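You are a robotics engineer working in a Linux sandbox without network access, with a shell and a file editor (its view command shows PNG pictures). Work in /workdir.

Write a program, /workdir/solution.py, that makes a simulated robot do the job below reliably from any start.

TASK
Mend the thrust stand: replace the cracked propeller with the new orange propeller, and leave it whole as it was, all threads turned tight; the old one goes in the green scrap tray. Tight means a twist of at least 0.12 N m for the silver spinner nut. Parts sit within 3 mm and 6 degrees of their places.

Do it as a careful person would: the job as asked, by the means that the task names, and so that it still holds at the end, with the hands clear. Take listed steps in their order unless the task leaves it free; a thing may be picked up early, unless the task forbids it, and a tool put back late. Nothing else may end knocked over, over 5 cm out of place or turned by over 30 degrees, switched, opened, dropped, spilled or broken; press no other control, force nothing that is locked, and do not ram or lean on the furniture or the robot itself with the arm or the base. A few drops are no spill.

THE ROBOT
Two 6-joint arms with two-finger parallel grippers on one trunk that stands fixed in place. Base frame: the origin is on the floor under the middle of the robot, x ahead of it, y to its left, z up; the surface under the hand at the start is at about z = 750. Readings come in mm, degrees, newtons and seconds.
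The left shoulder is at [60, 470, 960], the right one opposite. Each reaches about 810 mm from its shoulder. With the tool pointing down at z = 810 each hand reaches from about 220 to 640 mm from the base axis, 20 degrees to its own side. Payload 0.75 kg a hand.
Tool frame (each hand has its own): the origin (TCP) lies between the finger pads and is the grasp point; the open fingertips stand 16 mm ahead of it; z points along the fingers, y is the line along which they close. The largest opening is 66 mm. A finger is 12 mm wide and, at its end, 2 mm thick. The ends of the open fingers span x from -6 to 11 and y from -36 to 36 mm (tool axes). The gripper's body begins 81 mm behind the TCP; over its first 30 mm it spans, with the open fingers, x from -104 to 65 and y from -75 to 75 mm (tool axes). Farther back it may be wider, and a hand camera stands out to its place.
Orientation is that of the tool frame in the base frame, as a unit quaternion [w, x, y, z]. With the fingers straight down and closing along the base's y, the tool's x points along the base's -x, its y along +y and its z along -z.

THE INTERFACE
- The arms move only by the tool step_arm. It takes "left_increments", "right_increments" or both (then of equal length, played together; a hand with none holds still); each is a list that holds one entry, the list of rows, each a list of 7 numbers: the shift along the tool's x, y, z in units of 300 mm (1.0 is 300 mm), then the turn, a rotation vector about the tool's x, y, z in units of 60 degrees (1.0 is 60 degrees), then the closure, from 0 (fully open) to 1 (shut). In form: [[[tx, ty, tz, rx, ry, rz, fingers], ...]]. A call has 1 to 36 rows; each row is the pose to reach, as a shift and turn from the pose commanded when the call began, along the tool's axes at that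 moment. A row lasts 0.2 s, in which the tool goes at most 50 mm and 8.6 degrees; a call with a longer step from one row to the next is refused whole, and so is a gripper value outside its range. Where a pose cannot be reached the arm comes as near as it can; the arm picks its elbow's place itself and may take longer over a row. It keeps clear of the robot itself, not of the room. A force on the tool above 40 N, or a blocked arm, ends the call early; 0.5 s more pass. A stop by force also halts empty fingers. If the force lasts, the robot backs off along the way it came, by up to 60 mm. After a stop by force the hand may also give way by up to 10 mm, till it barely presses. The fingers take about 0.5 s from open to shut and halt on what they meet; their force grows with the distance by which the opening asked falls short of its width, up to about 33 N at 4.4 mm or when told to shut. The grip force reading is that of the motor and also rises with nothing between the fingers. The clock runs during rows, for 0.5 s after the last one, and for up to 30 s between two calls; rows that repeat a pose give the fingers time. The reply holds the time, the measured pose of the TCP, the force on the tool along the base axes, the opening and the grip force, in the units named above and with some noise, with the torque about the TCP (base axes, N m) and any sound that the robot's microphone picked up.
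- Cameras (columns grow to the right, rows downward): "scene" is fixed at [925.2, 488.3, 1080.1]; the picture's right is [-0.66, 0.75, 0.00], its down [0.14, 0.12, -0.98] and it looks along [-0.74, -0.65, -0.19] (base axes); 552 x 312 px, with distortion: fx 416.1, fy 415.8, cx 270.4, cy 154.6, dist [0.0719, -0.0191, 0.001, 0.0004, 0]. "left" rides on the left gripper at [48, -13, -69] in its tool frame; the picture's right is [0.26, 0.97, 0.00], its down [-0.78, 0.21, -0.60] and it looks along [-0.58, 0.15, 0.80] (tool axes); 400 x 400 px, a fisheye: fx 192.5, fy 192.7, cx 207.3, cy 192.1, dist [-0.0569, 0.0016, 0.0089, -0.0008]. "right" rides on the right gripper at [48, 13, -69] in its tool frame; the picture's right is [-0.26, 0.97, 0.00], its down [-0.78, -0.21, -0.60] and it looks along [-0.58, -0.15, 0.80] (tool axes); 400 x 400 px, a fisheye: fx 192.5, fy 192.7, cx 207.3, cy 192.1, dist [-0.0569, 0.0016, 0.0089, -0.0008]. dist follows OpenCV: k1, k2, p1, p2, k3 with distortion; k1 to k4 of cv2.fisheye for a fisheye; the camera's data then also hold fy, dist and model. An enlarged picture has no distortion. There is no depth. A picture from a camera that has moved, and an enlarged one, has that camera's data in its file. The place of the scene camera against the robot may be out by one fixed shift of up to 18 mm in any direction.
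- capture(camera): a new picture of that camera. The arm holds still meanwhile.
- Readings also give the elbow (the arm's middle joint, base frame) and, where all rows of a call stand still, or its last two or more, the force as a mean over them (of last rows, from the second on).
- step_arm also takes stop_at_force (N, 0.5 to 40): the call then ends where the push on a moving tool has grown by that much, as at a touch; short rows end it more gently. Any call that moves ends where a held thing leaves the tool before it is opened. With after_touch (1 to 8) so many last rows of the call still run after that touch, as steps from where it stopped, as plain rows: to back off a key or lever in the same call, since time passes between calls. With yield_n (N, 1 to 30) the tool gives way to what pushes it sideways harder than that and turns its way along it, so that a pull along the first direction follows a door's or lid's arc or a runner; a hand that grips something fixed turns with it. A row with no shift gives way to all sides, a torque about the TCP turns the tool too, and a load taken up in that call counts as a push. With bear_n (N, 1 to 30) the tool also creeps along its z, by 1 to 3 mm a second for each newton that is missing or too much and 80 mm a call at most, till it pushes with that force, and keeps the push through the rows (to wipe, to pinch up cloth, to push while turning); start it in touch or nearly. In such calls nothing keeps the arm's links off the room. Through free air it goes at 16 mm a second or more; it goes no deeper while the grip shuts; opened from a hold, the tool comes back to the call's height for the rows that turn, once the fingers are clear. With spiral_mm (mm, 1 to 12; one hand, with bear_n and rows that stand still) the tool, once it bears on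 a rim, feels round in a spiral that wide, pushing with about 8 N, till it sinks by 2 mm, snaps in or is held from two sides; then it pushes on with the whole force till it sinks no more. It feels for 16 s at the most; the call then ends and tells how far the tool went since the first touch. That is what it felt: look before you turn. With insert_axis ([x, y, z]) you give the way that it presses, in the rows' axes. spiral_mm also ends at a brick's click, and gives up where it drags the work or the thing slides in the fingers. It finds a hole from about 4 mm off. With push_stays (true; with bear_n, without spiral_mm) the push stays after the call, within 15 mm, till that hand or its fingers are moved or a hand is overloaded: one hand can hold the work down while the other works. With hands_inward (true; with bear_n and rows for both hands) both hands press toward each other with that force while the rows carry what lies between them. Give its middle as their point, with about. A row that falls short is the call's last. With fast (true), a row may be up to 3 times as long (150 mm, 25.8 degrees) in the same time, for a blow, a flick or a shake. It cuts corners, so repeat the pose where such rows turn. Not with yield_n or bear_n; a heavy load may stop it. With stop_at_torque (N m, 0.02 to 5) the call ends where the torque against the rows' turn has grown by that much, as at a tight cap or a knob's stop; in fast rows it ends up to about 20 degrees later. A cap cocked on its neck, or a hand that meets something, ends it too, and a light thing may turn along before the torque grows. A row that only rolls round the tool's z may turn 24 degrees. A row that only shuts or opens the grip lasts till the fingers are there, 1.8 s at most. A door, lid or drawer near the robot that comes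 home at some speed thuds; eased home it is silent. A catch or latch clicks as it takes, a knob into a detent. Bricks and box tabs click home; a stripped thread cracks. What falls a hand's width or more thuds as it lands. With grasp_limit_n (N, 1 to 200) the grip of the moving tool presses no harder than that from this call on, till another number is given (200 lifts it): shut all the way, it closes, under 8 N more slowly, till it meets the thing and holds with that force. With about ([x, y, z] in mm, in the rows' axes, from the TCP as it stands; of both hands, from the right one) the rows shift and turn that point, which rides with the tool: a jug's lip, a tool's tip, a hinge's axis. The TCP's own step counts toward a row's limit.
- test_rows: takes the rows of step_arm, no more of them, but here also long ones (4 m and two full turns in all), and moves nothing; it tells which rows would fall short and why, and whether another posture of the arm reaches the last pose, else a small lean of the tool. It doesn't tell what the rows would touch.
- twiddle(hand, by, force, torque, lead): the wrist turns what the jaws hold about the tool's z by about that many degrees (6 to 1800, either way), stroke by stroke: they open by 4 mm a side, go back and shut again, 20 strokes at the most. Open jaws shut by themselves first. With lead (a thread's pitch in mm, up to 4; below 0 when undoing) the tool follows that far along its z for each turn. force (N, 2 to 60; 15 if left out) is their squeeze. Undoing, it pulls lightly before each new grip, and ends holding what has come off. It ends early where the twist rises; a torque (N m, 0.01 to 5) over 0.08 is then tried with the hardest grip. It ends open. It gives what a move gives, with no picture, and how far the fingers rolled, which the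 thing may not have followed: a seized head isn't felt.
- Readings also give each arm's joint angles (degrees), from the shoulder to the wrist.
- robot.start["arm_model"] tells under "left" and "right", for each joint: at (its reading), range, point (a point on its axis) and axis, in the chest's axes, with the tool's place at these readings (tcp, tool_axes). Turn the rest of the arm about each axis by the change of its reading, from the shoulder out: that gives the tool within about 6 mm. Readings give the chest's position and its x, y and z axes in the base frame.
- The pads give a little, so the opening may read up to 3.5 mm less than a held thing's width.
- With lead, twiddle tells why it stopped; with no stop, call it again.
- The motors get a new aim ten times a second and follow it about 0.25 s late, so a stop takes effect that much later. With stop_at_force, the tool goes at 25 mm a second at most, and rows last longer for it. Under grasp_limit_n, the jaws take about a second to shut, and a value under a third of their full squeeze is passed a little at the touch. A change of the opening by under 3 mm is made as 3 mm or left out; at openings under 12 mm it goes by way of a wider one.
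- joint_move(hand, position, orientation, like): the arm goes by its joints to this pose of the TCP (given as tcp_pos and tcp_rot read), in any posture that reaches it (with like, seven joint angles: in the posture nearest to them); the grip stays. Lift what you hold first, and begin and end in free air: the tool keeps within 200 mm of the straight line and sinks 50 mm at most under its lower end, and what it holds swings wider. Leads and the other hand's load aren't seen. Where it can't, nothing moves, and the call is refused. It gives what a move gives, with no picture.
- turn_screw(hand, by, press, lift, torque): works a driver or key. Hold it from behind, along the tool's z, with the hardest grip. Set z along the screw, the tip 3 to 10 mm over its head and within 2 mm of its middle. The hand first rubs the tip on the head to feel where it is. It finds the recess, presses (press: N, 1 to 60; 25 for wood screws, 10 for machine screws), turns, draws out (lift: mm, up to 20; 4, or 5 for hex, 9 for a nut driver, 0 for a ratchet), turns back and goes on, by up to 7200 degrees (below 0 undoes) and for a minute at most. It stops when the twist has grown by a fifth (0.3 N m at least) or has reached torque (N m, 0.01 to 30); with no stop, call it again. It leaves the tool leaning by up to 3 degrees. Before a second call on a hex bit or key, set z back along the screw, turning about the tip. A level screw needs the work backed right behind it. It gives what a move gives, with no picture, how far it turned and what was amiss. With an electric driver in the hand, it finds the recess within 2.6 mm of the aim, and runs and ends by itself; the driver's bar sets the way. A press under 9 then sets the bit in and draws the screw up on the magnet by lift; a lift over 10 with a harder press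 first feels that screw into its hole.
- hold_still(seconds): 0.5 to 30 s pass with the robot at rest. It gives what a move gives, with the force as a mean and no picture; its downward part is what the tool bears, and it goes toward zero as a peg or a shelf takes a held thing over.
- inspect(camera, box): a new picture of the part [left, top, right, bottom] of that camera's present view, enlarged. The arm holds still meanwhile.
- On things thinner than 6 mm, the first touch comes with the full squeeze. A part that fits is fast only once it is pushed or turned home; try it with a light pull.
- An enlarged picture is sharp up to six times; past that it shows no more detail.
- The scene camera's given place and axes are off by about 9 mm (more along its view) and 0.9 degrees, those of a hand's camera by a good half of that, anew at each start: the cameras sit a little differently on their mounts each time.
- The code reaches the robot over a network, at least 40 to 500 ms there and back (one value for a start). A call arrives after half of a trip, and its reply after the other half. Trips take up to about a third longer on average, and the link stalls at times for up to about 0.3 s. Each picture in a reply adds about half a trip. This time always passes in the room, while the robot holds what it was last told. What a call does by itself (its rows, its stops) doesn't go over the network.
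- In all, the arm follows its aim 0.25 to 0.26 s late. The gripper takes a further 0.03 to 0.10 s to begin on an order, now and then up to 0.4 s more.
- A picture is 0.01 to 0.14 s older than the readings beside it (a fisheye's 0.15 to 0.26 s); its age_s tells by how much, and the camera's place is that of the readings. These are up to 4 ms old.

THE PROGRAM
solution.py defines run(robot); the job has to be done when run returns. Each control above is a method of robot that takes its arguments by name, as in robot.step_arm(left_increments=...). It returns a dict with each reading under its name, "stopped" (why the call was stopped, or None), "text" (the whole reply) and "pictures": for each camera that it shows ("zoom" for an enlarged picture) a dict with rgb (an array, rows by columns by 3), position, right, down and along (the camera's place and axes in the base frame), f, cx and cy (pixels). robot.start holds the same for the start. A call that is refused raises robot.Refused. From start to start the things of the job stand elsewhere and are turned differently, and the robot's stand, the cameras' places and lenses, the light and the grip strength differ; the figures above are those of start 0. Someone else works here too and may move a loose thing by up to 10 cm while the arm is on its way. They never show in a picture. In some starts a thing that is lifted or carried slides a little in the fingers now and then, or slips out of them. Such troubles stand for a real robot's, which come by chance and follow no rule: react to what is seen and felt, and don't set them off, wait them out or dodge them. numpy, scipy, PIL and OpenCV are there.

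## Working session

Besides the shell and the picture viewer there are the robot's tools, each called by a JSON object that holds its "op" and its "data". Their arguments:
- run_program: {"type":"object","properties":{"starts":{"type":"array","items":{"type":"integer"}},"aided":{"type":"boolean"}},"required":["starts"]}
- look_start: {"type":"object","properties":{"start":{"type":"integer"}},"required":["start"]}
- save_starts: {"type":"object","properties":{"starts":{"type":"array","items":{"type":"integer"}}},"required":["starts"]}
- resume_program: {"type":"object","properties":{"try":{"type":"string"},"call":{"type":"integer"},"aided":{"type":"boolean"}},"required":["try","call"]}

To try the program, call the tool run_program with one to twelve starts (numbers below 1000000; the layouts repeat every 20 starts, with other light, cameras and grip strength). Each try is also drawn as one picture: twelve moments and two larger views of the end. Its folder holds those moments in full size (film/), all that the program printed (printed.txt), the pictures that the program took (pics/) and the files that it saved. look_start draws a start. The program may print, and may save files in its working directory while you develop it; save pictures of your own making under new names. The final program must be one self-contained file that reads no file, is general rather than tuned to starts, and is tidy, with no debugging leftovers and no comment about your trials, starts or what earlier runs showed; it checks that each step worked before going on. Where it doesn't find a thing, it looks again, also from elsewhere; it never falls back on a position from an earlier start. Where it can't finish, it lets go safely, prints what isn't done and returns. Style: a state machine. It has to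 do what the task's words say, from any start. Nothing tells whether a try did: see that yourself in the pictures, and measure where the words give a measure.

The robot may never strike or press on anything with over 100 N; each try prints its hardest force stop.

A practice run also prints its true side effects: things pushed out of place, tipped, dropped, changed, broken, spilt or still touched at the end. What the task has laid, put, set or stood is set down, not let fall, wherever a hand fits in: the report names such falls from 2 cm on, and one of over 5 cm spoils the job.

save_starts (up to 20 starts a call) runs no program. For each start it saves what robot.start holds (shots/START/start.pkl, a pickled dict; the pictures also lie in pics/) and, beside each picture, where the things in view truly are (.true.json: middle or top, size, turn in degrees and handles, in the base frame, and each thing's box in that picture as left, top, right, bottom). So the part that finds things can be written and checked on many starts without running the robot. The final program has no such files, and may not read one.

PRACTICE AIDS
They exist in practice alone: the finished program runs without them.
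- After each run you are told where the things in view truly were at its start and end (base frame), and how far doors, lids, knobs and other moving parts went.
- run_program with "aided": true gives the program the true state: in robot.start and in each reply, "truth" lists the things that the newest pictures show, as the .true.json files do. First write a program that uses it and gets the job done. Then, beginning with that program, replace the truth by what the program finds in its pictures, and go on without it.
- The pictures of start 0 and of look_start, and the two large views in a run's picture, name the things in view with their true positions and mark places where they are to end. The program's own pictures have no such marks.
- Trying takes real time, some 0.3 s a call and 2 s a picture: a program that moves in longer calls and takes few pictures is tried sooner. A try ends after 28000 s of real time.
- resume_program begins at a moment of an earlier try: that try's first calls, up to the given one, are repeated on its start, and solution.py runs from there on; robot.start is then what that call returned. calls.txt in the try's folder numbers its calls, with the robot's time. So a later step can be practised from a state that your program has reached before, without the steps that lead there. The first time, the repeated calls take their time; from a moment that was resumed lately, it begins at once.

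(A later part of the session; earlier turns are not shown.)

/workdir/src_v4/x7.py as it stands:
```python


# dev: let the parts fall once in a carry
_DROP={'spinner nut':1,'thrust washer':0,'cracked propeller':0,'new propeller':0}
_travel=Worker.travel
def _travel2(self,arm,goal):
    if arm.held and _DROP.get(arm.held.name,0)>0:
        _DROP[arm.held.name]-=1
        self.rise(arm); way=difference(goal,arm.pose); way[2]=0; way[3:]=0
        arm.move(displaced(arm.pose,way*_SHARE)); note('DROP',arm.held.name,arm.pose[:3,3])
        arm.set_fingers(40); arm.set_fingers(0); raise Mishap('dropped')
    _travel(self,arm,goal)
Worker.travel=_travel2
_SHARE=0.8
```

```bash
cd /workdir && cat src/d_arm.py
```

```text
# ---------------------------------------------------------------- an arm

DOWN = frame(np.diag([-1.0, 1.0, -1.0]))
FULL_OPENING = 66.0


class Chain:
    """An arm's kinematics, as its readings go."""

    def __init__(self, start, side):
        model = start["arm_model"][side]
        self.used = [i for i, axis in enumerate(model["axis"]) if any(axis)]
        chest = from_axes(start["chest axes"], start["chest position"])
        self.zero = np.array(model["at"])[self.used]
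        self.limits = np.array(model["range"])[self.used]
        self.points = apply(chest, model["point"])[self.used]
        self.axes = unit(np.array(model["axis"])[self.used]) @ chest[:3, :3].T
        self.tool = chest @ from_axes(model["tool_axes"], model["tcp"])
        shoulder, elbow, _, wrist = self.points[1:5]
        self.shoulder = shoulder
        self.upper_arm, self.forearm = length(elbow - shoulder), length(wrist - elbow)
        self.wrist = apply(inverse(self.tool), wrist)

    def forward(self, angles):
        """The tool's pose, and how it shifts and turns for a degree at each joint."""
        turns = Rotation.from_rotvec(self.axes * (angles - self.zero)[:, None], degrees=True).as_matrix()
        pose, axes, points = np.eye(4), [], []
        for rotation, axis, point in zip(turns, self.axes, self.points):
            axes.append(pose[:3, :3] @ axis)
            points.append(apply(pose, point))
            pose = pose @ frame(rotation, point - rotation @ point)
        pose = pose @ self.tool
        return pose, np.c_[np.radians(np.cross(axes, pose[:3, 3] - points)), axes].T

    def solve(self, goal, angles):
        """The joint angles that come nearest to a pose."""
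        scale = np.array([1, 1, 1, 10, 10, 10])
        for _ in range(60):
            pose, slope = self.forward(angles)
            slope, miss = slope * scale[:, None], difference(goal, pose) * scale
            step = np.linalg.solve(slope.T @ slope + 0.01 * np.eye(6), slope.T @ miss)
            before, angles = angles, np.clip(angles + step * min(1, 15 / max(np.abs(step).max(), 1e-9)),
                                             *self.limits.T)
            if np.abs(angles - before).max() < 1e-3:
                break
        return angles

    def wrists(self, poses):
        """The ways from the shoulder to the wrist at poses of the tool."""
        return poses[..., :3, :3] @ self.wrist + poses[..., :3, 3] - self.shoulder

    def wrist_bend(self, poses):
        """The angle between the forearm and the tool at each of several poses."""
        ways = self.wrists(poses)
        spans = length(ways)
        cosine = (spans ** 2 + self.forearm ** 2 - self.upper_arm ** 2) / (2 * spans * self.forearm)
        pitch = np.arcsin(ways[:, 2] / spans) - np.arccos(np.clip(cosine, -1, 1))
        forearms = np.c_[unit(ways[:, :2]) * np.cos(pitch)[:, None], np.sin(pitch)]
        return np.degrees(np.arccos(np.clip((forearms * poses[:, :3, 2]).sum(1), -1, 1)))


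class Arm:
    """Moves one hand to true poses, and takes its pictures."""

    HALF_BAND = np.array([0.28, 0.8, 0.3, 0.2, 0.2, 0.3])
    ERROR_SIZE = np.array([0.6, 0.6, 0.6, 2.0, 2.0, 2.0, 5.0, 5.0, 5.0, 1.0])
    SHOULDER, WRIST = 1, [3, 4]

    def __init__(self, robot, side):
        self.robot, self.side = robot, side
        self.outward = 1 if side == "left" else -1
        self.chain = Chain(robot.start, side)
        self.read(robot.start)
        pitch_axis = self.chain.forward(self.angles)[1][3:, self.SHOULDER]
        droop = np.clip(np.degrees(np.cross(self.reading[:3, 2], -Z) @ pitch_axis), -2, 2)
        self.slack = np.c_[droop * np.array([0, 0.5, 0.5, 0, 0, 0]), self.HALF_BAND]
        self.doubt = [np.diag([0.2, 0.25 * half]) ** 2 for half in self.HALF_BAND]
        self.aim = self.command(np.zeros(6))
        self.closure = 1 - self.opening / FULL_OPENING
        self.mount = inverse(self.reading) @ View(robot.start["pictures"][side]).pose
        self.errors = np.zeros(10)
        self.held = self.gripped = self.stopped_at = None
        self.oriented = False

    # What the readings mean

    def read(self, reply):
        w, *xyz = reply[self.side + "_tcp_rot"]
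        self.reading = frame(Rotation.from_quat([*xyz, w]).as_matrix(), reply[self.side + "_tcp_pos"])
        self.angles = self.chain.solve(self.reading, np.array(reply[self.side + "_joint angles"])[self.chain.used])
        self.opening = reply[self.side + "_opening"]
        self.force = np.array(reply[self.side + "_force"])
        self.torque = reply[self.side + "_torque"] @ self.reading[:3, 2]
        return reply

    def corrected(self, reading, errors):
        """The true pose for a reading, if the joints and the arm's footing are off by these errors."""
        angles = self.chain.solve(reading, self.angles)
        bent = self.chain.forward(angles + errors[:6])[0] @ inverse(self.chain.forward(angles)[0]) @ reading
        return displaced(bent, np.r_[errors[6:9], 0, 0, errors[9]])

    @property
    def pose(self):
        return self.corrected(self.reading, self.errors)

    def turns_to(self, goal):
        """How far each joint has to turn to bring the tool to a true pose."""
        reading = goal
        for _ in range(4):
            reading = displaced(reading, difference(goal, self.corrected(reading, self.errors)))
        return self.chain.solve(reading, self.angles) - self.angles

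    def learn_errors(self, camera):
        """Change the errors as little as will explain this true pose of the camera."""
        for _ in range(3):
            miss, slope = jacobian(lambda e: difference(self.corrected(self.reading, e) @ self.mount, camera),
                                   self.errors)
            self.errors = self.errors - self.ERROR_SIZE * np.linalg.lstsq(slope * self.ERROR_SIZE, miss, rcond=None)[0]

    def spare_reach(self, goals):
        """How much farther than to these true poses the arm could reach."""
        chain = self.chain
        ways = chain.wrists(goals) - chain.wrists(self.pose) + chain.wrists(self.reading)
        return chain.upper_arm + chain.forearm - length(ways)

    def shoulder_bearing(self, point):
        return heading(self.chain.shoulder - point)

    # Pictures

    def place_view(self, picture):
        view = View(picture)
        view.pose = self.pose @ self.mount
        view.screens = [fingers_screen(self.mount, self.opening)]
        if self.held:
            view.screens.append(part_screen(inverse(self.mount) @ self.held.pose, self.held.kind))
        return view

    def look(self, points=None, margin=8):
        """A new picture: the whole view, or enlarged to just hold these points."""
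        if points is None:
            return self.place_view(self.robot.capture(camera=self.side)["pictures"][self.side])
        whole = View(self.robot.start["pictures"][self.side])
        pixels = whole.project(apply(inverse(self.pose @ self.mount), points))
        half = np.clip(np.ptp(pixels, axis=0).max() / 2 + margin, 34, 110)
        middle = np.clip((pixels.min(0) + pixels.max(0)) / 2, half + 1, whole.size - half - 1)
        box = [int(round(v)) for v in (*(middle - half), *(middle + half))]
        return self.place_view(self.robot.inspect(camera=self.side, box=box)["pictures"]["zoom"])

    def calibrate(self):
        """Find how the camera sits on the hand, from the open fingers in its picture."""
        outline = fingers_outline(self.opening)
        view = self.look(apply(self.pose, outline[:, :3] * (1, 0.8, 0) + TIP_Z * Z), 32)
        view.screens = []
        given = inverse(self.mount)
        rough = search(view, [shift(z=z) @ given for z in range(-14, 15, 2)], lambda eye: outline, 54, 3)[0]
        pose, share, count = fit(view, rough, lambda eye: outline, (8, 8, 8, 0.3, 0.3, 0.3))
        note("calibrate", self.side, share, count, untwist(self.mount) - untwist(inverse(pose)))
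        if share < 0.8 or count < 40:
            return False
        self.mount = inverse(pose)
        return True

    # Motion
    # A joint only moves once its command leads it by its sag plus half its dead band.
    # These two, the joint's slack, are learnt whenever the hand moves freely.

    def command(self, turns, share=1.0):
        """The pose to command for a share of these turns of the joints. Joints that needn't turn rest mid-band."""
        sag, half_band = self.slack.T
        lead = sag + half_band * np.sign(turns) * ramp(np.abs(turns), 0.02, 0.06)
        return self.chain.forward(self.angles + share * turns + lead)[0]

    def learn_slack(self, turned):
        leads = self.chain.solve(self.aim, self.angles) - self.angles
        for slack, doubt, lead, turned_by in zip(self.slack, self.doubt, leads, turned):
            doubt[0, 0] += 0.02 ** 2 + (0.015 * length(turned[1:3])) ** 2
            if abs(turned_by) > 0.25 or abs(lead - slack[0]) > slack[1] + 0.05:
                row = np.array([1, np.sign(turned_by if abs(turned_by) > 0.25 else lead - slack[0])])
                gain = doubt @ row / (row @ doubt @ row + 0.15 ** 2)
                slack += gain * (lead - row @ slack)
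                doubt -= np.outer(gain, row @ doubt)

    def play(self, aims, **options):
        """Send the commanded pose through these aims, one to a row. Tells why it stopped, if it did."""
        steps = np.array([untwist(inverse(self.aim) @ aim) for aim in aims])
        steps[:, 5] = np.unwrap(steps[:, 5], period=360)
        rows = [[*(step / (300, 300, 300, 60, 60, 60)).tolist(), float(self.closure)] for step in steps]
        reply = self.read(self.robot.step_arm(**{self.side + "_increments": [rows]}, **options))
        self.aim = self.command(np.zeros(6)) if reply["stopped"] or "out of reach" in reply["text"] else aims[-1]
        return reply["stopped"]

    def steer(self, turns, pace=30.0, free=True):
        """Take up the slack, and go straight to where these turns of the joints lead, by pace mm a row."""
        before, begin, end = self.angles, self.command(turns, 0), self.command(turns)
        way = difference(end, begin)
        count = int(max(length(way[:3]) / pace, length(way[3:]) / 7.5)) + 1
        aims = [displaced(begin, way * k / count) for k in range(count + 1)] + [end]
        for first in range(0, len(aims), 36):
            stopped = self.play(aims[first:first + 36])
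            if stopped and "left the tool" in stopped:
                raise Mishap(f"what the {self.side} hand held has slipped out")
            if stopped:
                raise Mishap(f"the {self.side} arm met something in its way", weight=7)
        if free:
            self.learn_slack(self.angles - before)

    def move(self, goal, pace=None):
        self.steer(self.turns_to(goal), pace or (18.0 if self.held else 30.0))

    def relax(self):
        """Stop pushing on what the hand touches."""
        self.steer(np.zeros(6), free=False)

    def miss(self, goal):
        """The way from the fingertips to where they would be at this pose."""
        return difference(goal @ shift(z=TIP_Z), self.pose @ shift(z=TIP_Z))

    def tip_slope(self):
        """How the fingertips shift for a degree at each joint."""
        pose, slope = self.chain.forward(self.angles)
        return slope[:3] + np.radians(np.cross(slope[3:].T, TIP_Z * pose[:3, 2])).T

    def settle(self, goal, sideways=0.7, upright=1.0, hover=0.0):
        """Bring the fingertips to their place, or to where the shoulder alone will lower them onto it.

        Each joint that moves adds to the scatter, so the last corrections are left to shoulder and wrist.
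        """
        for tries in range(30):
            sideways += 0.05 * (tries > 6)
            miss, slope, turns = self.miss(goal), self.tip_slope(), np.zeros(6)
            joints = [self.SHOULDER, *self.WRIST]
            turns[joints] = np.linalg.solve(slope[:, joints], miss[:3])
            aside, high = length(slope[:, self.WRIST] @ turns[self.WRIST]), -miss[2] - hover
            note("  settle", miss, aside, high)
            if aside > 3.5 or abs(high) > 6 or length(miss[3:]) > 1.6:
                self.move(shift(z=hover) @ goal, 10.0)
            elif aside > sideways or abs(high) > upright:
                turns[self.SHOULDER] = -high / slope[2, self.SHOULDER] * (abs(high) > upright)
                turns[self.WRIST] *= aside > sideways
                self.steer(turns)
            else:
                return
        raise Mishap(f"the {self.side} hand does not come to rest in its place")

    def slide(self, rise, step=2.5, force=8.0, swing=False):
        """Go up or down in small steps: straight, or by a swing of the shoulder. Tells whether nothing was met.

        stopped_at keeps the pose in which the hand first got about as far as it did in the end.
        """
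        start, sign, asked, gone, path = self.pose, np.sign(rise), 0.0, 0.0, []
        while gone < abs(rise) - step / 2:
            asked += step
            if swing:
                turns = np.eye(6)[self.SHOULDER] * sign * (asked - gone) / self.tip_slope()[2, self.SHOULDER]
            else:
                turns = self.turns_to(shift(z=sign * asked) @ start)
            self.steer(turns, free=False)
            gone = -sign * self.miss(start)[2]
            note("  slide", asked, gone, self.miss(start)[:2], self.force)
            path.append((gone, self.pose))
            self.stopped_at = next(pose for reached, pose in path if reached > gone - 0.6)
            if asked - gone > (3.5 if -sign * self.force[2] > force else 14):
                self.relax()
                return False
        return True

    def roll_room(self, sign):
        """How far the wrist can still roll that way about the tool's z."""
        sense = np.sign(self.chain.axes[-1] @ self.chain.tool[:3, 2])
        return self.chain.limits[-1, 1] - 10 - sign * sense * self.angles[-1]

    def roll(self, by, pace=22.0, **options):
        """Roll about the tool's z, by pace degrees a row. Tells how far it went."""
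        count, room = int(abs(by) / pace) + 1, self.roll_room(1)
        self.play([self.aim @ turn(Z * by * k / count) for k in (*range(1, count + 1), count)], **options)
        return room - self.roll_room(1)

    def set_fingers(self, opening):
        self.closure = float(np.clip(1 - opening / FULL_OPENING, 0, 1))
        self.play([self.command(np.zeros(6))] * 3)

    def grips(self, kind):
        """Whether the fingers are shut on something as wide as this kind of part."""
        return self.closure == 1 and 2 * RADIUS[kind] - 5.5 < self.opening < max(2 * RADIUS[kind], HEIGHT[kind]) + 2.5
```

```bash
cd /workdir && cat src/e_bench.py src/dev.py src/x7.py
```

```text
# ---------------------------------------------------------------- what is where

ALL_ROUND = range(0, 360, 15)


class Part:
    """A part, its place (stand, peg, bench, tray, hand or lost) and its pose.

    On the stand and in a hand the pose is in their frame, elsewhere in the base frame.
    """

    def __init__(self, name, kind, place, pose):
        self.name, self.kind, self.place, self.pose = name, kind, place, pose
        self.footprint = (BLADE_SPAN, 11) if kind == "propeller" else (12, 12)
        self.yaws = (0, 180) if kind == "propeller" else ALL_ROUND

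    def turned_all_ways(self, pose):
        return [pose @ turn(Z * yaw) for yaw in self.yaws]


def tilt_of(pose):
    return lean_of(pose[:3, 2])


def level(pose, z):
    """The upright pose at this height that has the same place and heading."""
    return shift(pose[0, 3], pose[1, 3], z) @ turn(Z * heading(pose[:3, 0]))


def spot_of(kind, pose):
    """The level pose on which a part rests."""
    return pose @ inverse(tilted(kind, tilt_of(pose)))


def within(pose, half, point):
    """Whether a point lies over a level box."""
    return (np.abs(apply(inverse(pose), point)[:2]) < half).all()


def lies_in_tray(tray, propeller):
    tips = apply(inverse(tray) @ propeller, [-BLADE_SPAN * X, BLADE_SPAN * X])
    return (np.abs(tips[:, :2]) < np.add(TRAY_HALF, (2, -4))).all() and tips[:, 2].max() < TRAY_FLOOR + 10


def box_corners(pose, half, top):
    return apply(pose, [(x * half[0], y * half[1], z) for x in (-1, 1) for y in (-1, 1) for z in (0, top)])


def surroundings(kind, pose, radius):
    """The corners of the space that a part takes up if it is up to radius from this pose."""
    corners = box_corners(pose, (10, 10), HEIGHT[kind])
    return np.vstack([corners + (x, y, 0) for x in (-radius, radius) for y in (-radius, radius)])


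def distances(pose):
    """A pose in the camera's frame, and the same somewhat nearer and farther."""
    return [shift(*pose[:3, 3] * share) @ pose for share in np.linspace(-0.09, 0.09, 7)]


def fit_part(view, kind, pose, radius, tilt=0.5):
    """The best fit of a part within radius of a pose, if enough of its edges show. A propeller may lean."""
    shape, expected = OUTLINES[kind], inverse(view.pose) @ pose
    pixels = radius * view.focal[0] / length(expected[:3, 3])
    poses = [near @ turn((*lean, 0)) for near in distances(expected) for lean in grid(tilt * 1.5, 8.0)]
    starts = search(view, poses, shape, max(pixels, 8), max(pixels / 20, 2), 6)
    fits = [fit(view, start, shape, (10, 10, 10, tilt, tilt, 0.01), (8, 6, 4, 3, 3)) for start in [*starts, expected]]
    seen, share, count = max(fits, key=lambda result: result[1] * (result[2] > 25))
    note("fit_part", kind, tilt, share, count, untwist(inverse(expected) @ seen))
    if share > SHARE_NEEDED[kind] and count > 25:
        return view.pose @ seen
    return fit_part(view, kind, pose, radius, 12) if kind == "propeller" and tilt < 12 else None


def fit_resting(view, kind, spots, radius, tilts, yaws, share_needed):
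    """The best fit of a part that rests within radius of one of these level poses, at one of the tilts and yaws."""
    to_view, fits = inverse(view.pose), []
    scan = scanner(view, int(radius * view.focal[0] / length(spots[0][:3, 3] - view.pose[:3, 3])))
    for tilt in tilts:
        shape = placed_shape(tilted(kind, tilt), kind)
        poses = [spot @ shift(z=z) @ turn(Z * yaw) for spot in spots for z in (-7, 0, 7)
                 for yaw in (yaws if tilt else (0,))]
        scans = [scan(to_view @ pose, shape) for pose in poses]
        for index in np.argsort([-score for score, _ in scans])[:5]:
            middle = apply(poses[index], Z * 10)
            slid = view.on_level(view.pixels(middle) + scans[index][1], middle[2])[0] - middle
            pose, share, count = fit(view, to_view @ shift(*slid) @ poses[index], shape,
                                     (10, 10, 1.5, 0.1, 0.1, 10 if tilt else 0.01), (6, 4, 3, 3, 2))
            fits.append((share * (count > 25), view.pose @ pose, tilt))
    share, spot, tilt = max(fits, key=lambda result: result[0])
    note("fit_resting", kind, share, tilt, untwist(spot), keep=(view, kind, spots, radius, tilts))
    return level(spot, spot[2, 3]) @ tilted(kind, tilt) if share > share_needed else None


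class Bench:
    """Keeps track of the things by the hand cameras."""

    def __init__(self):
        self.stand = self.tray = self.peg = None
        self.nut = Part("spinner nut", "nut", "stand", seated("nut"))
        self.washer = Part("thrust washer", "washer", "stand", seated("washer"))
        self.old = Part("cracked propeller", "propeller", "stand", None)
        self.new = Part("new propeller", "propeller", "peg", None)
        self.parts = (self.nut, self.washer, self.old, self.new)
        self.far = np.inf
        self.cluttered = []

    def pose_of(self, part):
        return self.stand @ part.pose if part.place == "stand" else part.pose

    def obstacles(self, but):
        """The things that a hand has to keep clear of, as boxes (pose, half sizes, height)."""
        boxes = [(self.stand, PLATE_HALF, PLATE_TOP), (self.stand, (20, 50), 82), (self.stand, (12, 12), 135),
                 (self.peg, PEG_HALF, PEG_SEAT - 3), (shift(z=BENCH_Z), (TRUNK_FRONT, 900), 150),
                 (shift(self.far + 335, 0, BENCH_Z), (300, 900), 210)]
        for side in (-1, 1):
            boxes += [(self.tray @ shift(x=side * TRAY_HALF[0]), (3, TRAY_HALF[1]), TRAY_RIM),
                      (self.tray @ shift(y=side * TRAY_HALF[1]), (TRAY_HALF[0], 3), TRAY_RIM)]
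        boxes += [(self.pose_of(part), part.footprint, HEIGHT[part.kind]) for part in self.parts
                  if part is not but and part.place not in ("hand", "lost")]
        return boxes + [(shift(*point), (15, 15), 30) for point in self.cluttered]

    def see_stand(self, arm, glimpse=False):
        """Fit the stand to a picture. Its tilt and height correct the arm; the rest places the stand.

        With glimpse it is enough that the little that shows of it is still in its place.
        """
        shape = stand_shape({part.kind: part.pose for part in self.parts if part.place == "stand"})
        points = np.vstack([box_corners(self.stand, PLATE_HALF, PLATE_TOP), apply(self.stand, [Z * 130])])
        for roughly in (False, True) if arm.oriented else (True,):
            view = arm.look(points, 25 if roughly else 8)
            expected = inverse(view.pose) @ self.stand
            if roughly:
                poses = [pose @ turn(Z * yaw) for pose in distances(expected) for yaw in (-6, -3, 0, 3, 6)]
                pose = search(view, poses, plate_outline, 60, 3)[0]
                pose = fit(view, pose, plate_outline, (10, 10, 10, 5, 5, 5), (8, 6, 4, 3))[0]
                tilts = [shift(z=PLATE_TOP) @ turn((*tilt, 0)) @ shift(z=-PLATE_TOP) for tilt in grid(4, 0.4)]
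                pose = pick(view, pose, tilts, shape, 1.5)
                pose, share, count = fit(view, pose, shape, (10, 10, 10, 5, 5, 5), (4, 3, 2, 2))
            else:
                pose = search(view, [expected @ turn(Z * yaw) for yaw in (-3, 0, 3)], shape, 24, 2)[0]
                pose, share, count = fit(view, pose, shape, (10, 10, 3, 1, 1, 5), (6, 4, 3, 2, 2))
            seen = view.pose @ pose
            stand = level(seen @ shift(z=SHAFT_TOP), BENCH_Z)
            note("see_stand", arm.side, roughly, share, count, "tilt", turn_of(seen)[:2], "z", seen[2, 3], "moved", difference(stand, self.stand)[[0, 1, 5]])
            if share > 0.6 and count > 55 and lean_of(seen[:3, 2]) < (3 if arm.oriented else 10):
                arm.learn_errors(stand @ inverse(pose))
                self.stand, arm.oriented = stand, True
                return True
            if glimpse and share > 0.7 and count > 20 and length(difference(stand, self.stand)[:2]) < 5:
                return True
        return False

    def place_stand(self, arm, pose):
        """Correct the arm that has just seen the stand, so that it sees it at this pose."""
        arm.learn_errors(pose @ inverse(self.stand) @ arm.pose @ arm.mount)
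        self.stand = pose

    def floor_under(self, point):
        """The height at which a loose part rests at a point."""
        for pose, half, top in ((self.stand, PLATE_HALF, PLATE_TOP), (self.tray, TRAY_HALF, TRAY_FLOOR)):
            if within(pose, half, point):
                return BENCH_Z + top
        return BENCH_Z

    def identify(self, arm, part, spot):
        """A part's pose, if it rests in any way near a level pose."""
        view, kind = arm.look(surroundings(part.kind, spot, 22), 2), part.kind
        if kind == "propeller":
            seen = fit_part(view, kind, spot, 20)
        else:
            floors = sorted({self.floor_under(point) for point in box_corners(spot, (12, 12), 0)})
            seen = fit_resting(view, kind, [level(spot, floor) for floor in floors], 22, RESTING_TILTS[kind],
                               range(0, 360, 12), 0.69)
        if seen is None:
            return None
        eye, found = view.pose[:3, 3], (seen if kind == "propeller" else spot_of(kind, seen))[:3, 3]
        floor = BENCH_Z + PEG_SEAT if part.place == "peg" else self.floor_under(found)
        if abs(floor - found[2]) > (25 if kind == "propeller" else 14):
            return None
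        seen = shift(*(found - eye) * (floor - found[2]) / (found[2] - eye[2])) @ seen
        if kind == "washer" and tilt_of(seen) > 1:
            return seen if coloured(view, apply(seen, Z * WAIST[kind]) + square(5, 1.0), blueness)[0].mean() > 0.4 else None
        return level(along_blades(arm.look(), seen), floor) if kind == "propeller" else seen

    def see_part(self, arm, part, radius):
        """Fit a part that is near its known place. Off the stand, a small miss in height corrects the arm."""
        pose, kind = self.pose_of(part), part.kind
        view, tilt, spot = arm.look(surroundings(kind, pose, radius), 2), tilt_of(pose), spot_of(kind, pose)
        if tilt > 1:
            seen = fit_resting(view, kind, [spot], radius, [tilt], range(-24, 25, 8), 0.5)
        else:
            seen = fit_part(view, kind, pose, radius)
        if seen is None:
            return None
        if kind == "propeller":
            seen = along_blades(arm.look(), seen)
        if part.place != "stand":
            found = seen @ inverse(tilted(kind, tilt))
            z = spot[2, 3] if abs(found[2, 3] - spot[2, 3]) < 9 else found[2, 3]
            arm.learn_errors(shift(z=z - found[2, 3]) @ view.pose)
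            part.pose = level(found, z) @ tilted(kind, tilt)
        return seen

    def see_held(self, arm):
        """Fit the part in the fingers; it is expected to lean as it did when they shut on it."""
        part = arm.held
        if not arm.grips(part.kind):
            return False
        expected = arm.pose @ frame(arm.gripped[:3, :3], part.pose[:3, 3])
        view = arm.look(surroundings(part.kind, expected, 6), 2)
        view.screens = view.screens[:1]
        seen = fit_part(view, part.kind, expected, 8, 1.5)
        if seen is None:
            return False
        if part.kind == "propeller":
            whole = arm.look()
            whole.screens = whole.screens[:1]
            seen = along_blades(whole, seen)
        part.pose = inverse(arm.pose) @ seen
        note("held", part.pose[:3, 3], "slid", untwist(inverse(arm.gripped) @ part.pose))
        return True


# ---------------------------------------------------------------- how to hold a hand
# A hold is the hand's pose in the frame of a part that the ends of its fingers grip.

TRAVEL_Z = BENCH_Z + 166
PART_OPENING, TIGHT_OPENING = 44.0, 33.0
LEANS = (0, 5, 10, 15, 20, 25, 30, 35, 40)
TIPPING_LEAN = 37.0
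HAND = np.array([corner for side in (-1, 1) for rise in (0, 20, 45, 70)
                 for corner in (finger_corners(TIGHT_OPENING, side, rise)[k] for k in (0, 4))]
                + [(x, y, -81) for x in np.linspace(-104, 65, 7) for y in np.linspace(-75, 75, 7)]
                + [(x, y, -52) for x in (30, 70) for y in (-35, 0, 35)])


def pointing(bearing, lean):
    """Fingers down, with the camera's side of the hand toward a bearing and the hand leaning that way."""
    return turn(Z * (bearing - 180)) @ DOWN @ turn(Y * -lean)


def top_hold(kind, bearing, lean=0):
    """A hold from above. The nut lies on the axis that the wrist rolls about."""
    height, off_axis = (6.0, 0.0) if kind == "nut" else (4.8, TIP_X)
    return shift(z=height + 4 * np.sin(np.radians(lean))) @ pointing(bearing, lean) @ shift(-off_axis, 0, 3 - TIP_Z)


def side_hold(kind, lean, roll):
    """A hold on a tilted part's waist, with the hand that many degrees off the part's axis."""
    return shift(z=WAIST[kind]) @ pointing(180, lean) @ turn(Z * roll) @ shift(-TIP_X, 0, 3.5 - TIP_Z)


def low_hold(kind, tilt, bearing):
    """A hold from above that reaches so far down that the fingers may close on a tilted part from any side."""
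    middle = (HEIGHT[kind] / 2 - WAIST[kind]) * np.sin(np.radians(tilt))
    return inverse(tilted(kind, tilt)) @ shift(middle, 0, 3.5) @ pointing(bearing, 0) @ shift(-TIP_X, 0, -TIP_Z)


def resting(kind, hold):
    """How a part is put down from a hold: upright, or as near upright as the hand can lean, or on its side."""
    lean = lean_of(-hold[:3, 2])
    if lean < 45:
        return np.eye(4)
    return tilted(kind, lean - TIPPING_LEAN if lean < 85 else 90) @ turn(Z * -heading(hold[:3, 2]))


def clearance(points, boxes):
    """How near sets of points (sets x points x 3) come to any of the boxes."""
    nearest = np.inf
    for pose, half, top in boxes:
        local = apply(inverse(pose), points)
        outside = np.concatenate([np.abs(local[..., :2]) - half, local[..., 2:] - top], -1)
        nearest = np.minimum(nearest, length(np.maximum(outside, 0)).min(-1))
    return nearest


def room_for(hands, boxes):
    """How near a hand with its fingers at the tight opening comes to any of the boxes, at each of several poses."""
    return clearance(HAND @ hands[:, :3, :3].transpose(0, 2, 1) + hands[:, None, :3, 3], boxes)


def awkwardness(arm, hands, boxes):
    """What each of several poses of a hand costs, by wrist, reach and room; infinite where it won't do."""
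    hands = np.array(hands)
    roll = np.abs(wrapped(heading(hands[:, :3, 0].T) - heading((arm.chain.shoulder - hands[:, :3, 3]).T)))
    reach, bend, room = arm.spare_reach(shift(z=40) @ hands), arm.chain.wrist_bend(hands), room_for(hands, boxes)
    costs = roll / 10 + np.maximum(20 - reach, 0) + 2 * np.maximum(28 - room, 0) + np.maximum(35 - bend, 0)
    return np.where((roll < 100) & (reach > 6) & (room > 1) & (bend > 15) & (bend < 95), costs, np.inf)


def within_reach(arm, pose):
    """The pose, drawn toward the shoulder as far as the arm needs."""
    toward = turn(Z * arm.shoulder_bearing(pose[:3, 3]))[:3, 0]
    poses = np.array([shift(*toward * drawn) @ pose for drawn in range(400)])
    return poses[np.argmax(arm.spare_reach(poses) > 4)]


def viewpoint(arm, point, distance, across=None):
    """The most upright pose in which the hand's camera is that far over a point, clear of the fingers.

    With across, the fingers close along that heading.
    """
    bearing = arm.shoulder_bearing(point)
    roll = 0 if across is None else wrapped(bearing - across - 90, 180)
    from_point = turn(Z * roll) @ shift(*(distance * (0.1 * X - Z) - arm.mount[:3, 3]))
    poses = [shift(*point) @ pointing(bearing, lean) @ from_point for lean in LEANS]
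    return within_reach(arm, next((pose for pose in poses if arm.spare_reach(pose) > 10), poses[-1]))


def raised(arm, pose):
    """The pose, lifted till the fingers pass over all that is on the stand."""
    return within_reach(arm, shift(z=TRAVEL_Z - pose[2, 3]) @ pose)


# ---- development only
import pickle as _pickle, traceback as _tb
_OUT=[]
_KEPT=[]; _KEEP=False
def note(*a,keep=None):
    if keep is not None and _KEEP: _KEPT.append((len(_OUT),keep,list(keep[0].screens)))
    _OUT.append(' '.join(np.array2string(x,precision=2,suppress_small=True,max_line_width=250) if isinstance(x,np.ndarray) else '%.2f'%x if isinstance(x,(float,np.floating)) else str(x) for x in a))
_SHORT={'new orange propeller':'new','blue thrust washer':'washer','silver spinner nut':'nut','cracked propeller':'old','thrust stand':'stand','propeller peg':'peg','green scrap tray':'tray'}
class _Rec:
    def __init__(s,r):
        s._r=r; s.start=r.start; s.Refused=r.Refused; s.calls=[]; s.old={}; s._t(r.start)
    def _t(s,rep):
        tr={_SHORT[t['name']]:(*[int(c) for c in t['centre']],int(t['yaw']),t['tilt']) for t in rep.get('truth') or [] if 'centre' in t and t['name'] in _SHORT}
        ch={k:v for k,v in tr.items() if s.old.get(k)!=v}; s.old.update(tr)
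        if ch: note('    T#%d'%len(s.calls),*[f'{k}:{v}' for k,v in ch.items()])
    def __getattr__(s,n):
        def f(**k):
            try: rep=getattr(s._r,n)(**k)
            except s.Refused as e:
                s.calls.append((n,k,('refused',str(e)))); note('REFUSED',n,str(e)); raise
            s.calls.append((n,k,rep)); s._t(rep)
            extra=[l for l in rep['text'].split('\n') if not any(w in l.split(':')[0] for w in ('time_s','mean force','_tcp_','_force','_torque','_opening','_joint angles','_elbow','joints allow','chest ','times; it has','taken','truth'))]
            if n=='step_arm' and (extra or rep.get('stopped')):
                h='left' if 'left_increments' in k else 'right'
                note('!#%d'%len(s.calls),rep.get('stopped'),extra,rep.get(h+'_tcp_pos'),'F',rep.get(h+'_force'),'open',rep.get(h+'_opening'))
            if rep.get('pictures') and n!='step_arm': note('    #%d'%len(s.calls),n,k.get('camera'))
            return rep
        return f
_main=run
def run(robot):
    r=_Rec(robot)
    try: _main(r)
    except Exception:
        note(_tb.format_exc()); print(_tb.format_exc()[-300:])
    finally:
        _pickle.dump((r.start,r.calls),open('log.pkl','wb')); open('notes.txt','w').write('\n'.join(_OUT)+'\n')


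# dev: let the parts fall once in a carry
_DROP={'spinner nut':[1],'thrust washer':[1],'cracked propeller':[1],'new propeller':[1]}
_N={}
_travel=Worker.travel
def _travel2(self,arm,goal):
    if arm.held:
        n=_N[arm.held.name]=_N.get(arm.held.name,0)+1
    if arm.held and n in _DROP[arm.held.name]:
        self.rise(arm); way=difference(goal,arm.pose); way[2]=0; way[3:]=0
        p=(arm.pose[:3,3]+way[:3]*_SHARE)
        arm.move(within_reach(arm,shift(*p)@pointing(arm.shoulder_bearing(p),-_TILT)))
        note('DROP',arm.held.name,arm.pose[:3,3])
        arm.closure=0.3; arm.move(displaced(arm.pose,way*0.25)); arm.set_fingers(0); raise Mishap('dropped')
    _travel(self,arm,goal)
Worker.travel=_travel2
_SHARE=0.6; _TILT=3
```

```bash
cd /workdir && sed -n 1,330p src/f_job.py
```

```text
# ---------------------------------------------------------------- moving the parts

SEARCH = ((0, 0), (0, 110), (0, -110), (100, 0), (-70, 0), (60, 220), (60, -220), (-60, 220), (-60, -220))
VIEWING_DISTANCES = (235, 195, 275)
TWIST_WANTED, TWIST_ENOUGH = 0.27, 0.16


class Worker:
    """What the two arms can do at the bench. A step that doesn't work raises Mishap."""

    def __init__(self, robot):
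        self.arms = [Arm(robot, side) for side in ("left", "right")]
        self.bench = Bench()
        self.blades = None
        self.viewing_distance = VIEWING_DISTANCES[0]

    # Going about

    def rise(self, arm):
        if arm.pose[2, 3] < TRAVEL_Z - 5:
            arm.move(raised(arm, arm.pose))

    def go(self, arm, goal):
        """Up, across and down to a pose."""
        way = difference(goal, arm.pose)
        if length(way[:2]) > 30 or length(way[3:]) > 20:
            self.rise(arm)
            if length(way[3:]) > min(arm.roll_room(-1), arm.roll_room(1)):
                arm.roll((arm.roll_room(1) - arm.roll_room(-1)) / 2)
            if goal[2, 3] < TRAVEL_Z - 5:
                arm.move(raised(arm, goal))
        arm.move(goal, pace=15.0 if goal[2, 3] < TRAVEL_Z - 5 else None)

    def rest(self, arm):
        self.go(arm, shift(300, 380 * arm.outward, TRAVEL_Z + 55) @ DOWN)

    def travel(self, arm, goal):
        """Go to a pose, or as near as the arm reaches, with the other arm out of the way."""
        other = self.other(arm)
        if other.pose[1, 3] * other.outward < 330:
            self.rest(other)
        self.go(arm, within_reach(arm, goal))

    def other(self, arm):
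        return self.arms[arm is self.arms[0]]

    def holder(self):
        return next((arm for arm in self.arms if arm.held), None)

    def nearest_arm(self, point):
        return min(self.arms, key=lambda arm: length(arm.chain.shoulder - point))

    # Looking

    def look_over(self, point, distance=None, across=None):
        """Bring a camera over a point, or near it if that is among the things at the back. Gives the arm."""
        spot = np.array([min(point[0], self.bench.far - 80), np.clip(point[1], -400, 400), BENCH_Z])
        arm = self.holder() or self.nearest_arm(spot)
        self.travel(arm, viewpoint(arm, spot, distance or self.viewing_distance, across))
        return arm

    def seek(self, name, kind, point, radius, confirm=None, shunned=(), **viewing):
        """Look over a point, and then round it, for a thing. What looks like it is looked at again from above.

        confirm(arm, pose) then gives the result, or None if it is something else after all.
        """
        shunned, far, size = list(shunned), self.bench.far, LOOKS[kind].size
        for offset in SEARCH:
            middle = point + (*offset, 0)
            view = self.look_over(middle, **viewing).look()
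            for _ in range(6):
                rough = match(view, kind, middle, radius, shunned, far)
                if rough is None:
                    break
                arm = self.look_over(rough[:3, 3], **viewing)
                found = match(arm.look(), kind, rough[:3, 3], 10 + size / 2, shunned, far)
                if found is not None and confirm:
                    found = confirm(arm, found)
                if found is not None:
                    return found
                shunned.append((rough[:3, 3], 15 + size / 3))
        raise Mishap(f"the {name} is not to be seen", weight=5)

    def orient(self, arm):
        """Look down on the stand, to find it afresh and to correct the arm."""
        bench = self.bench
        for distance in (250, 210, 290):
            self.travel(arm, viewpoint(arm, apply(bench.stand, Z * PLATE_TOP), distance))
            rough = match(arm.look(), "stand", bench.stand[:3, 3], 140)
            if rough is not None:
                bench.stand = rough @ turn(Z * 180 * (rough[:3, 0] @ bench.stand[:3, 0] < 0))
            if bench.see_stand(arm) and bench.see_stand(arm):
                return
        raise Mishap("the stand is not to be seen")

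    def watch_stand(self, arm, glimpse=False):
        if not self.bench.see_stand(arm, glimpse):
            raise Mishap("the stand is not where it was")

    def find_tray(self):
        """Find the tray afresh. The hand is held across it, so that a propeller in it hides neither end."""
        tray = self.bench.tray
        self.bench.tray = self.seek("tray", "tray", tray[:3, 3], 150, across=heading(tray[:3, 0]))

    def find_part(self, part, radius=130):
        """Find a loose part afresh: where it was, or else round there."""
        bench, spot = self.bench, spot_of(part.kind, part.pose)
        spot = level(spot, BENCH_Z + PEG_SEAT if part.place == "peg" else bench.floor_under(spot[:3, 3]))
        shunned = [(bench.stand[:3, 3], 100 if part is bench.new and bench.old.place == "stand" else 28)]
        shunned += [(bench.pose_of(other)[:3, 3], 50 if part.kind == other.kind else 15) for other in bench.parts
                    if other is not part and other.place != "lost"]
        seen = None
        if all(length(spot[:2, 3] - place[:2]) > distance + 20 for place, distance in shunned):
            seen = bench.identify(self.look_over(spot[:3, 3]), part, spot)
        if seen is None:
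            seen = self.seek(part.name, part.kind, spot[:3, 3], radius,
                             lambda arm, rough: bench.identify(arm, part, rough), shunned)
        part.pose = seen
        note("FOUND", part.name, untwist(seen))
        if part.place == "peg":
            bench.peg = level(seen, BENCH_Z)
        elif part.place == "lost":
            part.place = "bench"

    def check_held(self, arm):
        if not self.bench.see_held(arm):
            raise Mishap(f"the {arm.held.name} is not seen in the fingers")

    def on_stand(self, arm):
        """The held part's pose in the stand's frame."""
        return inverse(self.bench.stand) @ arm.pose @ arm.held.pose

    def seen_on_shaft(self, part, arm=None):
        """A part's pose in the stand's frame, if it is seen on the shaft: from where an arm is, or from around."""
        bench = self.bench
        for aside in ([None] if arm else []) + [0, 50, -50]:
            if aside is not None:
                arm = self.nearest_arm(bench.stand[:3, 3])
                arm.set_fingers(PART_OPENING)
                bearing = arm.shoulder_bearing(bench.stand[:3, 3]) + aside
                self.travel(arm, shift(*bench.stand[:2, 3], TRAVEL_Z - 6) @ pointing(bearing, 0))
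            self.watch_stand(arm)
            seen = bench.see_part(arm, part, 5)
            if seen is not None and length(seen[:2, 3] - bench.stand[:2, 3]) < 2.5:
                note("ON SHAFT", part.name, untwist(inverse(bench.stand) @ seen))
                return inverse(bench.stand) @ seen
        return None

    def loosely_seated(self, part):
        """A part's pose on the stand when it has just been put over the shaft."""
        return level(self.blades, SEAT[part.kind] + THREAD_LENGTH * (part.kind == "nut"))

    # Choosing

    def plan(self, part, holds, goals=None):
        """The arm and the hold that best take a part to one of the goals, or else to a free spot, if there are any.

        holds is a list of groups of holds; those that come later in it are less welcome.
        """
        pose, boxes, best = self.bench.pose_of(part), self.bench.obstacles(part), (np.inf, None)
        for rank, group in enumerate(holds):
            for arm in self.arms:
                costs = 7.5 * rank + awkwardness(arm, pose @ np.array(group), boxes)
                for index in np.argsort(costs)[:3]:
                    if costs[index] < best[0]:
                        ends = np.array(goals or self.free_spots(part, group[index])) @ group[index]
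                        cost = costs[index] + awkwardness(arm, ends, boxes).min()
                        best = min(best, (cost, (arm, group[index])), key=lambda choice: choice[0])
        note("PLAN", part.name, best[0], best[1] and (best[1][0].side, round(lean_of(-best[1][1][:3, 2])), round(heading(best[1][1][:3, 0]))))
        return best[1]

    def best_goal(self, arm, goals):
        """The goal to which an arm best brings the part that it holds."""
        part = arm.held
        costs = awkwardness(arm, np.array(goals) @ inverse(part.pose), self.bench.obstacles(part))
        note("GOAL", costs.min())
        return goals[costs.argmin()]

    def free_spots(self, part, hold):
        """The poses in which a part can be put on the bench beside the stand, from a hold.

        A part that can't be set upright from that hold is laid so that a hand can take it well for that.
        """
        boxes, rest = self.bench.obstacles(part), resting(part.kind, hold)
        spots = [self.bench.stand @ shift(x, y) @ turn(Z * 90) for x in (-105, 105, 130) for y in range(-125, 126, 25)]
        spine = np.linspace(-X, X, 9) * part.footprint[0]
        spots = [spot for spot in spots if clearance(spot[None, :3, 3], boxes) > 44
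                 and clearance(apply(spot, spine), boxes) > 18]
        poses = [pose @ rest for spot in spots for pose in part.turned_all_ways(spot)]
        if poses and tilt_of(rest) > 50:
            hands = np.array([pose @ inverse(rest) for pose in poses]) @ tilted(part.kind, 90)
            hands = hands @ side_hold(part.kind, 90 - TIPPING_LEAN, 0)
            costs = np.min([awkwardness(arm, hands, boxes) for arm in self.arms], axis=0)
            poses = [pose for pose, cost in zip(poses, costs) if cost <= costs.min() + 15]
        if not poses:
            raise Mishap(f"there is no room for the {part.name}")
        return poses

    # Handling a part

    def take(self, part, choice):
        """Grip a part with the arm and the hold that were chosen, and lift it. Gives the arm, if the part came up."""
        if choice is None:
            raise Mishap(f"no hand can move the {part.name}", weight=4)
        bench, (arm, hold), on_stand = self.bench, choice, part.place == "stand"
        tight = room_for(np.array([bench.pose_of(part) @ hold]), bench.obstacles(part))[0] < 10
        arm.set_fingers(TIGHT_OPENING if tight and not on_stand else PART_OPENING)
        self.travel(arm, shift(z=45) @ bench.pose_of(part) @ hold)
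        for radius in (20, 6):
            if on_stand:
                self.watch_stand(arm)
            elif bench.see_part(arm, part, radius) is None:
                raise Mishap(f"the {part.name} is not where it was")
            arm.move(bench.pose_of(part) @ hold, pace=12.0)
        arm.settle(bench.pose_of(part) @ hold)
        arm.set_fingers(0)
        if not arm.grips(part.kind):
            raise Mishap(f"the fingers missed the {part.name}")
        was, low = (part.place, part.pose), arm.pose
        arm.gripped = inverse(arm.pose) @ bench.pose_of(part)
        arm.held, part.place, part.pose = part, "hand", arm.gripped
        self.check_held(arm)
        if arm.slide(SHAFT_TOP + 8 - self.on_stand(arm)[2, 3] if on_stand else 15, 3.0, 12.0):
            if not on_stand or bench.see_stand(arm, glimpse=True) and self.on_stand(arm)[2, 3] > SHAFT_TOP + 1:
                return arm
        arm.slide(arm.miss(low)[2] - 3)
        self.let_go(arm, *was)
        return None

    def fetch(self, part, goals=None):
        """Get a part upright into a hand that can bring it to one of the goals. Gives the arm, if the part came up."""
        if part.place == "hand":
            return self.holder()
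        if part.place != "stand":
            self.find_part(part)
            self.stand_up(part)
        holds = [[top_hold(part.kind, bearing, lean) for bearing in part.yaws] for lean in LEANS]
        choice = self.plan(part, holds, goals)
        if choice is None and part.place == "bench":
            self.park(self.take(part, self.plan(part, holds)))
            choice = self.plan(part, holds, goals)
        return self.take(part, choice)

    def stand_up(self, part):
        """Take a part that lies tilted with the hand leaning one way, and put it down with the hand leaning the other.

        That has to be done more than once if the hand can't lean far enough.
        """
        for _ in range(5):
            tilt = tilt_of(part.pose)
            if tilt < 1:
                return
            holds = [[side_hold(part.kind, tilt - lean, roll) for roll in (0, 180)]
                     for lean in np.linspace(TIPPING_LEAN, -TIPPING_LEAN, 9)]
            holds.append([low_hold(part.kind, tilt, bearing) for bearing in ALL_ROUND])
            self.park(self.take(part, self.plan(part, holds)))
        raise Mishap(f"the {part.name} does not come to stand")

    def let_go(self, arm, place, pose):
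        part = arm.held
        arm.set_fingers(2 * RADIUS[part.kind] + 15)
        arm.held, part.place, part.pose = None, place, pose

    def put_down(self, arm, place, goal):
        """Lower the held part till it bears on the bench or the tray's floor, and let go."""
        part = arm.held
        arm.move(shift(z=35) @ goal @ inverse(part.pose), pace=20.0)
        self.bench.see_held(arm)
        hand = goal @ inverse(part.pose)
        arm.move(shift(z=12) @ hand, pace=10.0)
        if arm.slide(-36) or arm.miss(hand)[2] < -10:
            raise Mishap(f"the {part.name} does not come down on the {place}")
        self.let_go(arm, place, level(arm.pose @ part.pose, self.bench.floor_under(goal[:3, 3])))
        arm.move(shift(z=35) @ arm.pose, pace=12.0)
        if tilt_of(goal) > 1 or self.bench.see_part(arm, part, 10) is None:
            self.find_part(part)

    def park(self, arm):
        """Put the held part on a spot of the bench that is seen to be free."""
        if arm is None:
            raise Mishap("a part can't be lifted")
        part = arm.held
        for _ in range(6):
            goal = self.best_goal(arm, self.free_spots(part, inverse(part.pose)))
            spot = level_point(goal[:3, 3])
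            self.travel(arm, shift(z=110) @ goal @ inverse(part.pose))
            busy = clutter(arm.look(box_corners(shift(*spot), (30, 30), 0), 2), spot)
            note("clutter", busy, spot - self.bench.stand[:3, 3])
            if busy < 0.3:
                return self.put_down(arm, "bench", goal)
            self.bench.cluttered.append(spot)
        raise Mishap(f"there is no room for the {part.name}")

    def set_aside(self, part):
        """Take a part and park it. Tells whether it came up."""
        arm = self.fetch(part)
        if arm:
            self.park(arm)
        return arm is not None

    def take_off(self, part):
        """Take a part off the stand and park it. If it has fallen, it may lie till it is needed or in the way."""
        if part.place in ("stand", "hand"):
            return self.set_aside(part)
        with suppress(Mishap):
            self.find_part(part)
        return True

    def feel_for_shaft(self, arm, yaw):
        """Lower the held part onto the shaft's tip, at the likeliest place not yet ruled out, till it goes over it."""
        bench, part = self.bench, arm.held

        def over_tip(gap, offset=(0, 0)):
            return bench.stand @ shift(*offset, SHAFT_TOP + gap) @ turn(Z * yaw) @ inverse(part.pose)

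        offsets = grid(2.4, 0.3)
        odds = np.exp(-length(offsets) ** 2)
        hits = np.exp(-length(offsets[:, None] - offsets) ** 2 / 2)
        drift = np.zeros(2)
        self.travel(arm, over_tip(30) @ shift(y=-25 * np.sign(arm.mount[1, 3])))
        self.watch_stand(arm)
        self.check_held(arm)
        arm.move(over_tip(22))
        for _ in range(14):
            offset = offsets[np.argmax(hits @ odds)]
            arm.move(over_tip(5, offset - drift), pace=10.0)
            self.watch_stand(arm, glimpse=True)
            self.check_held(arm)
```

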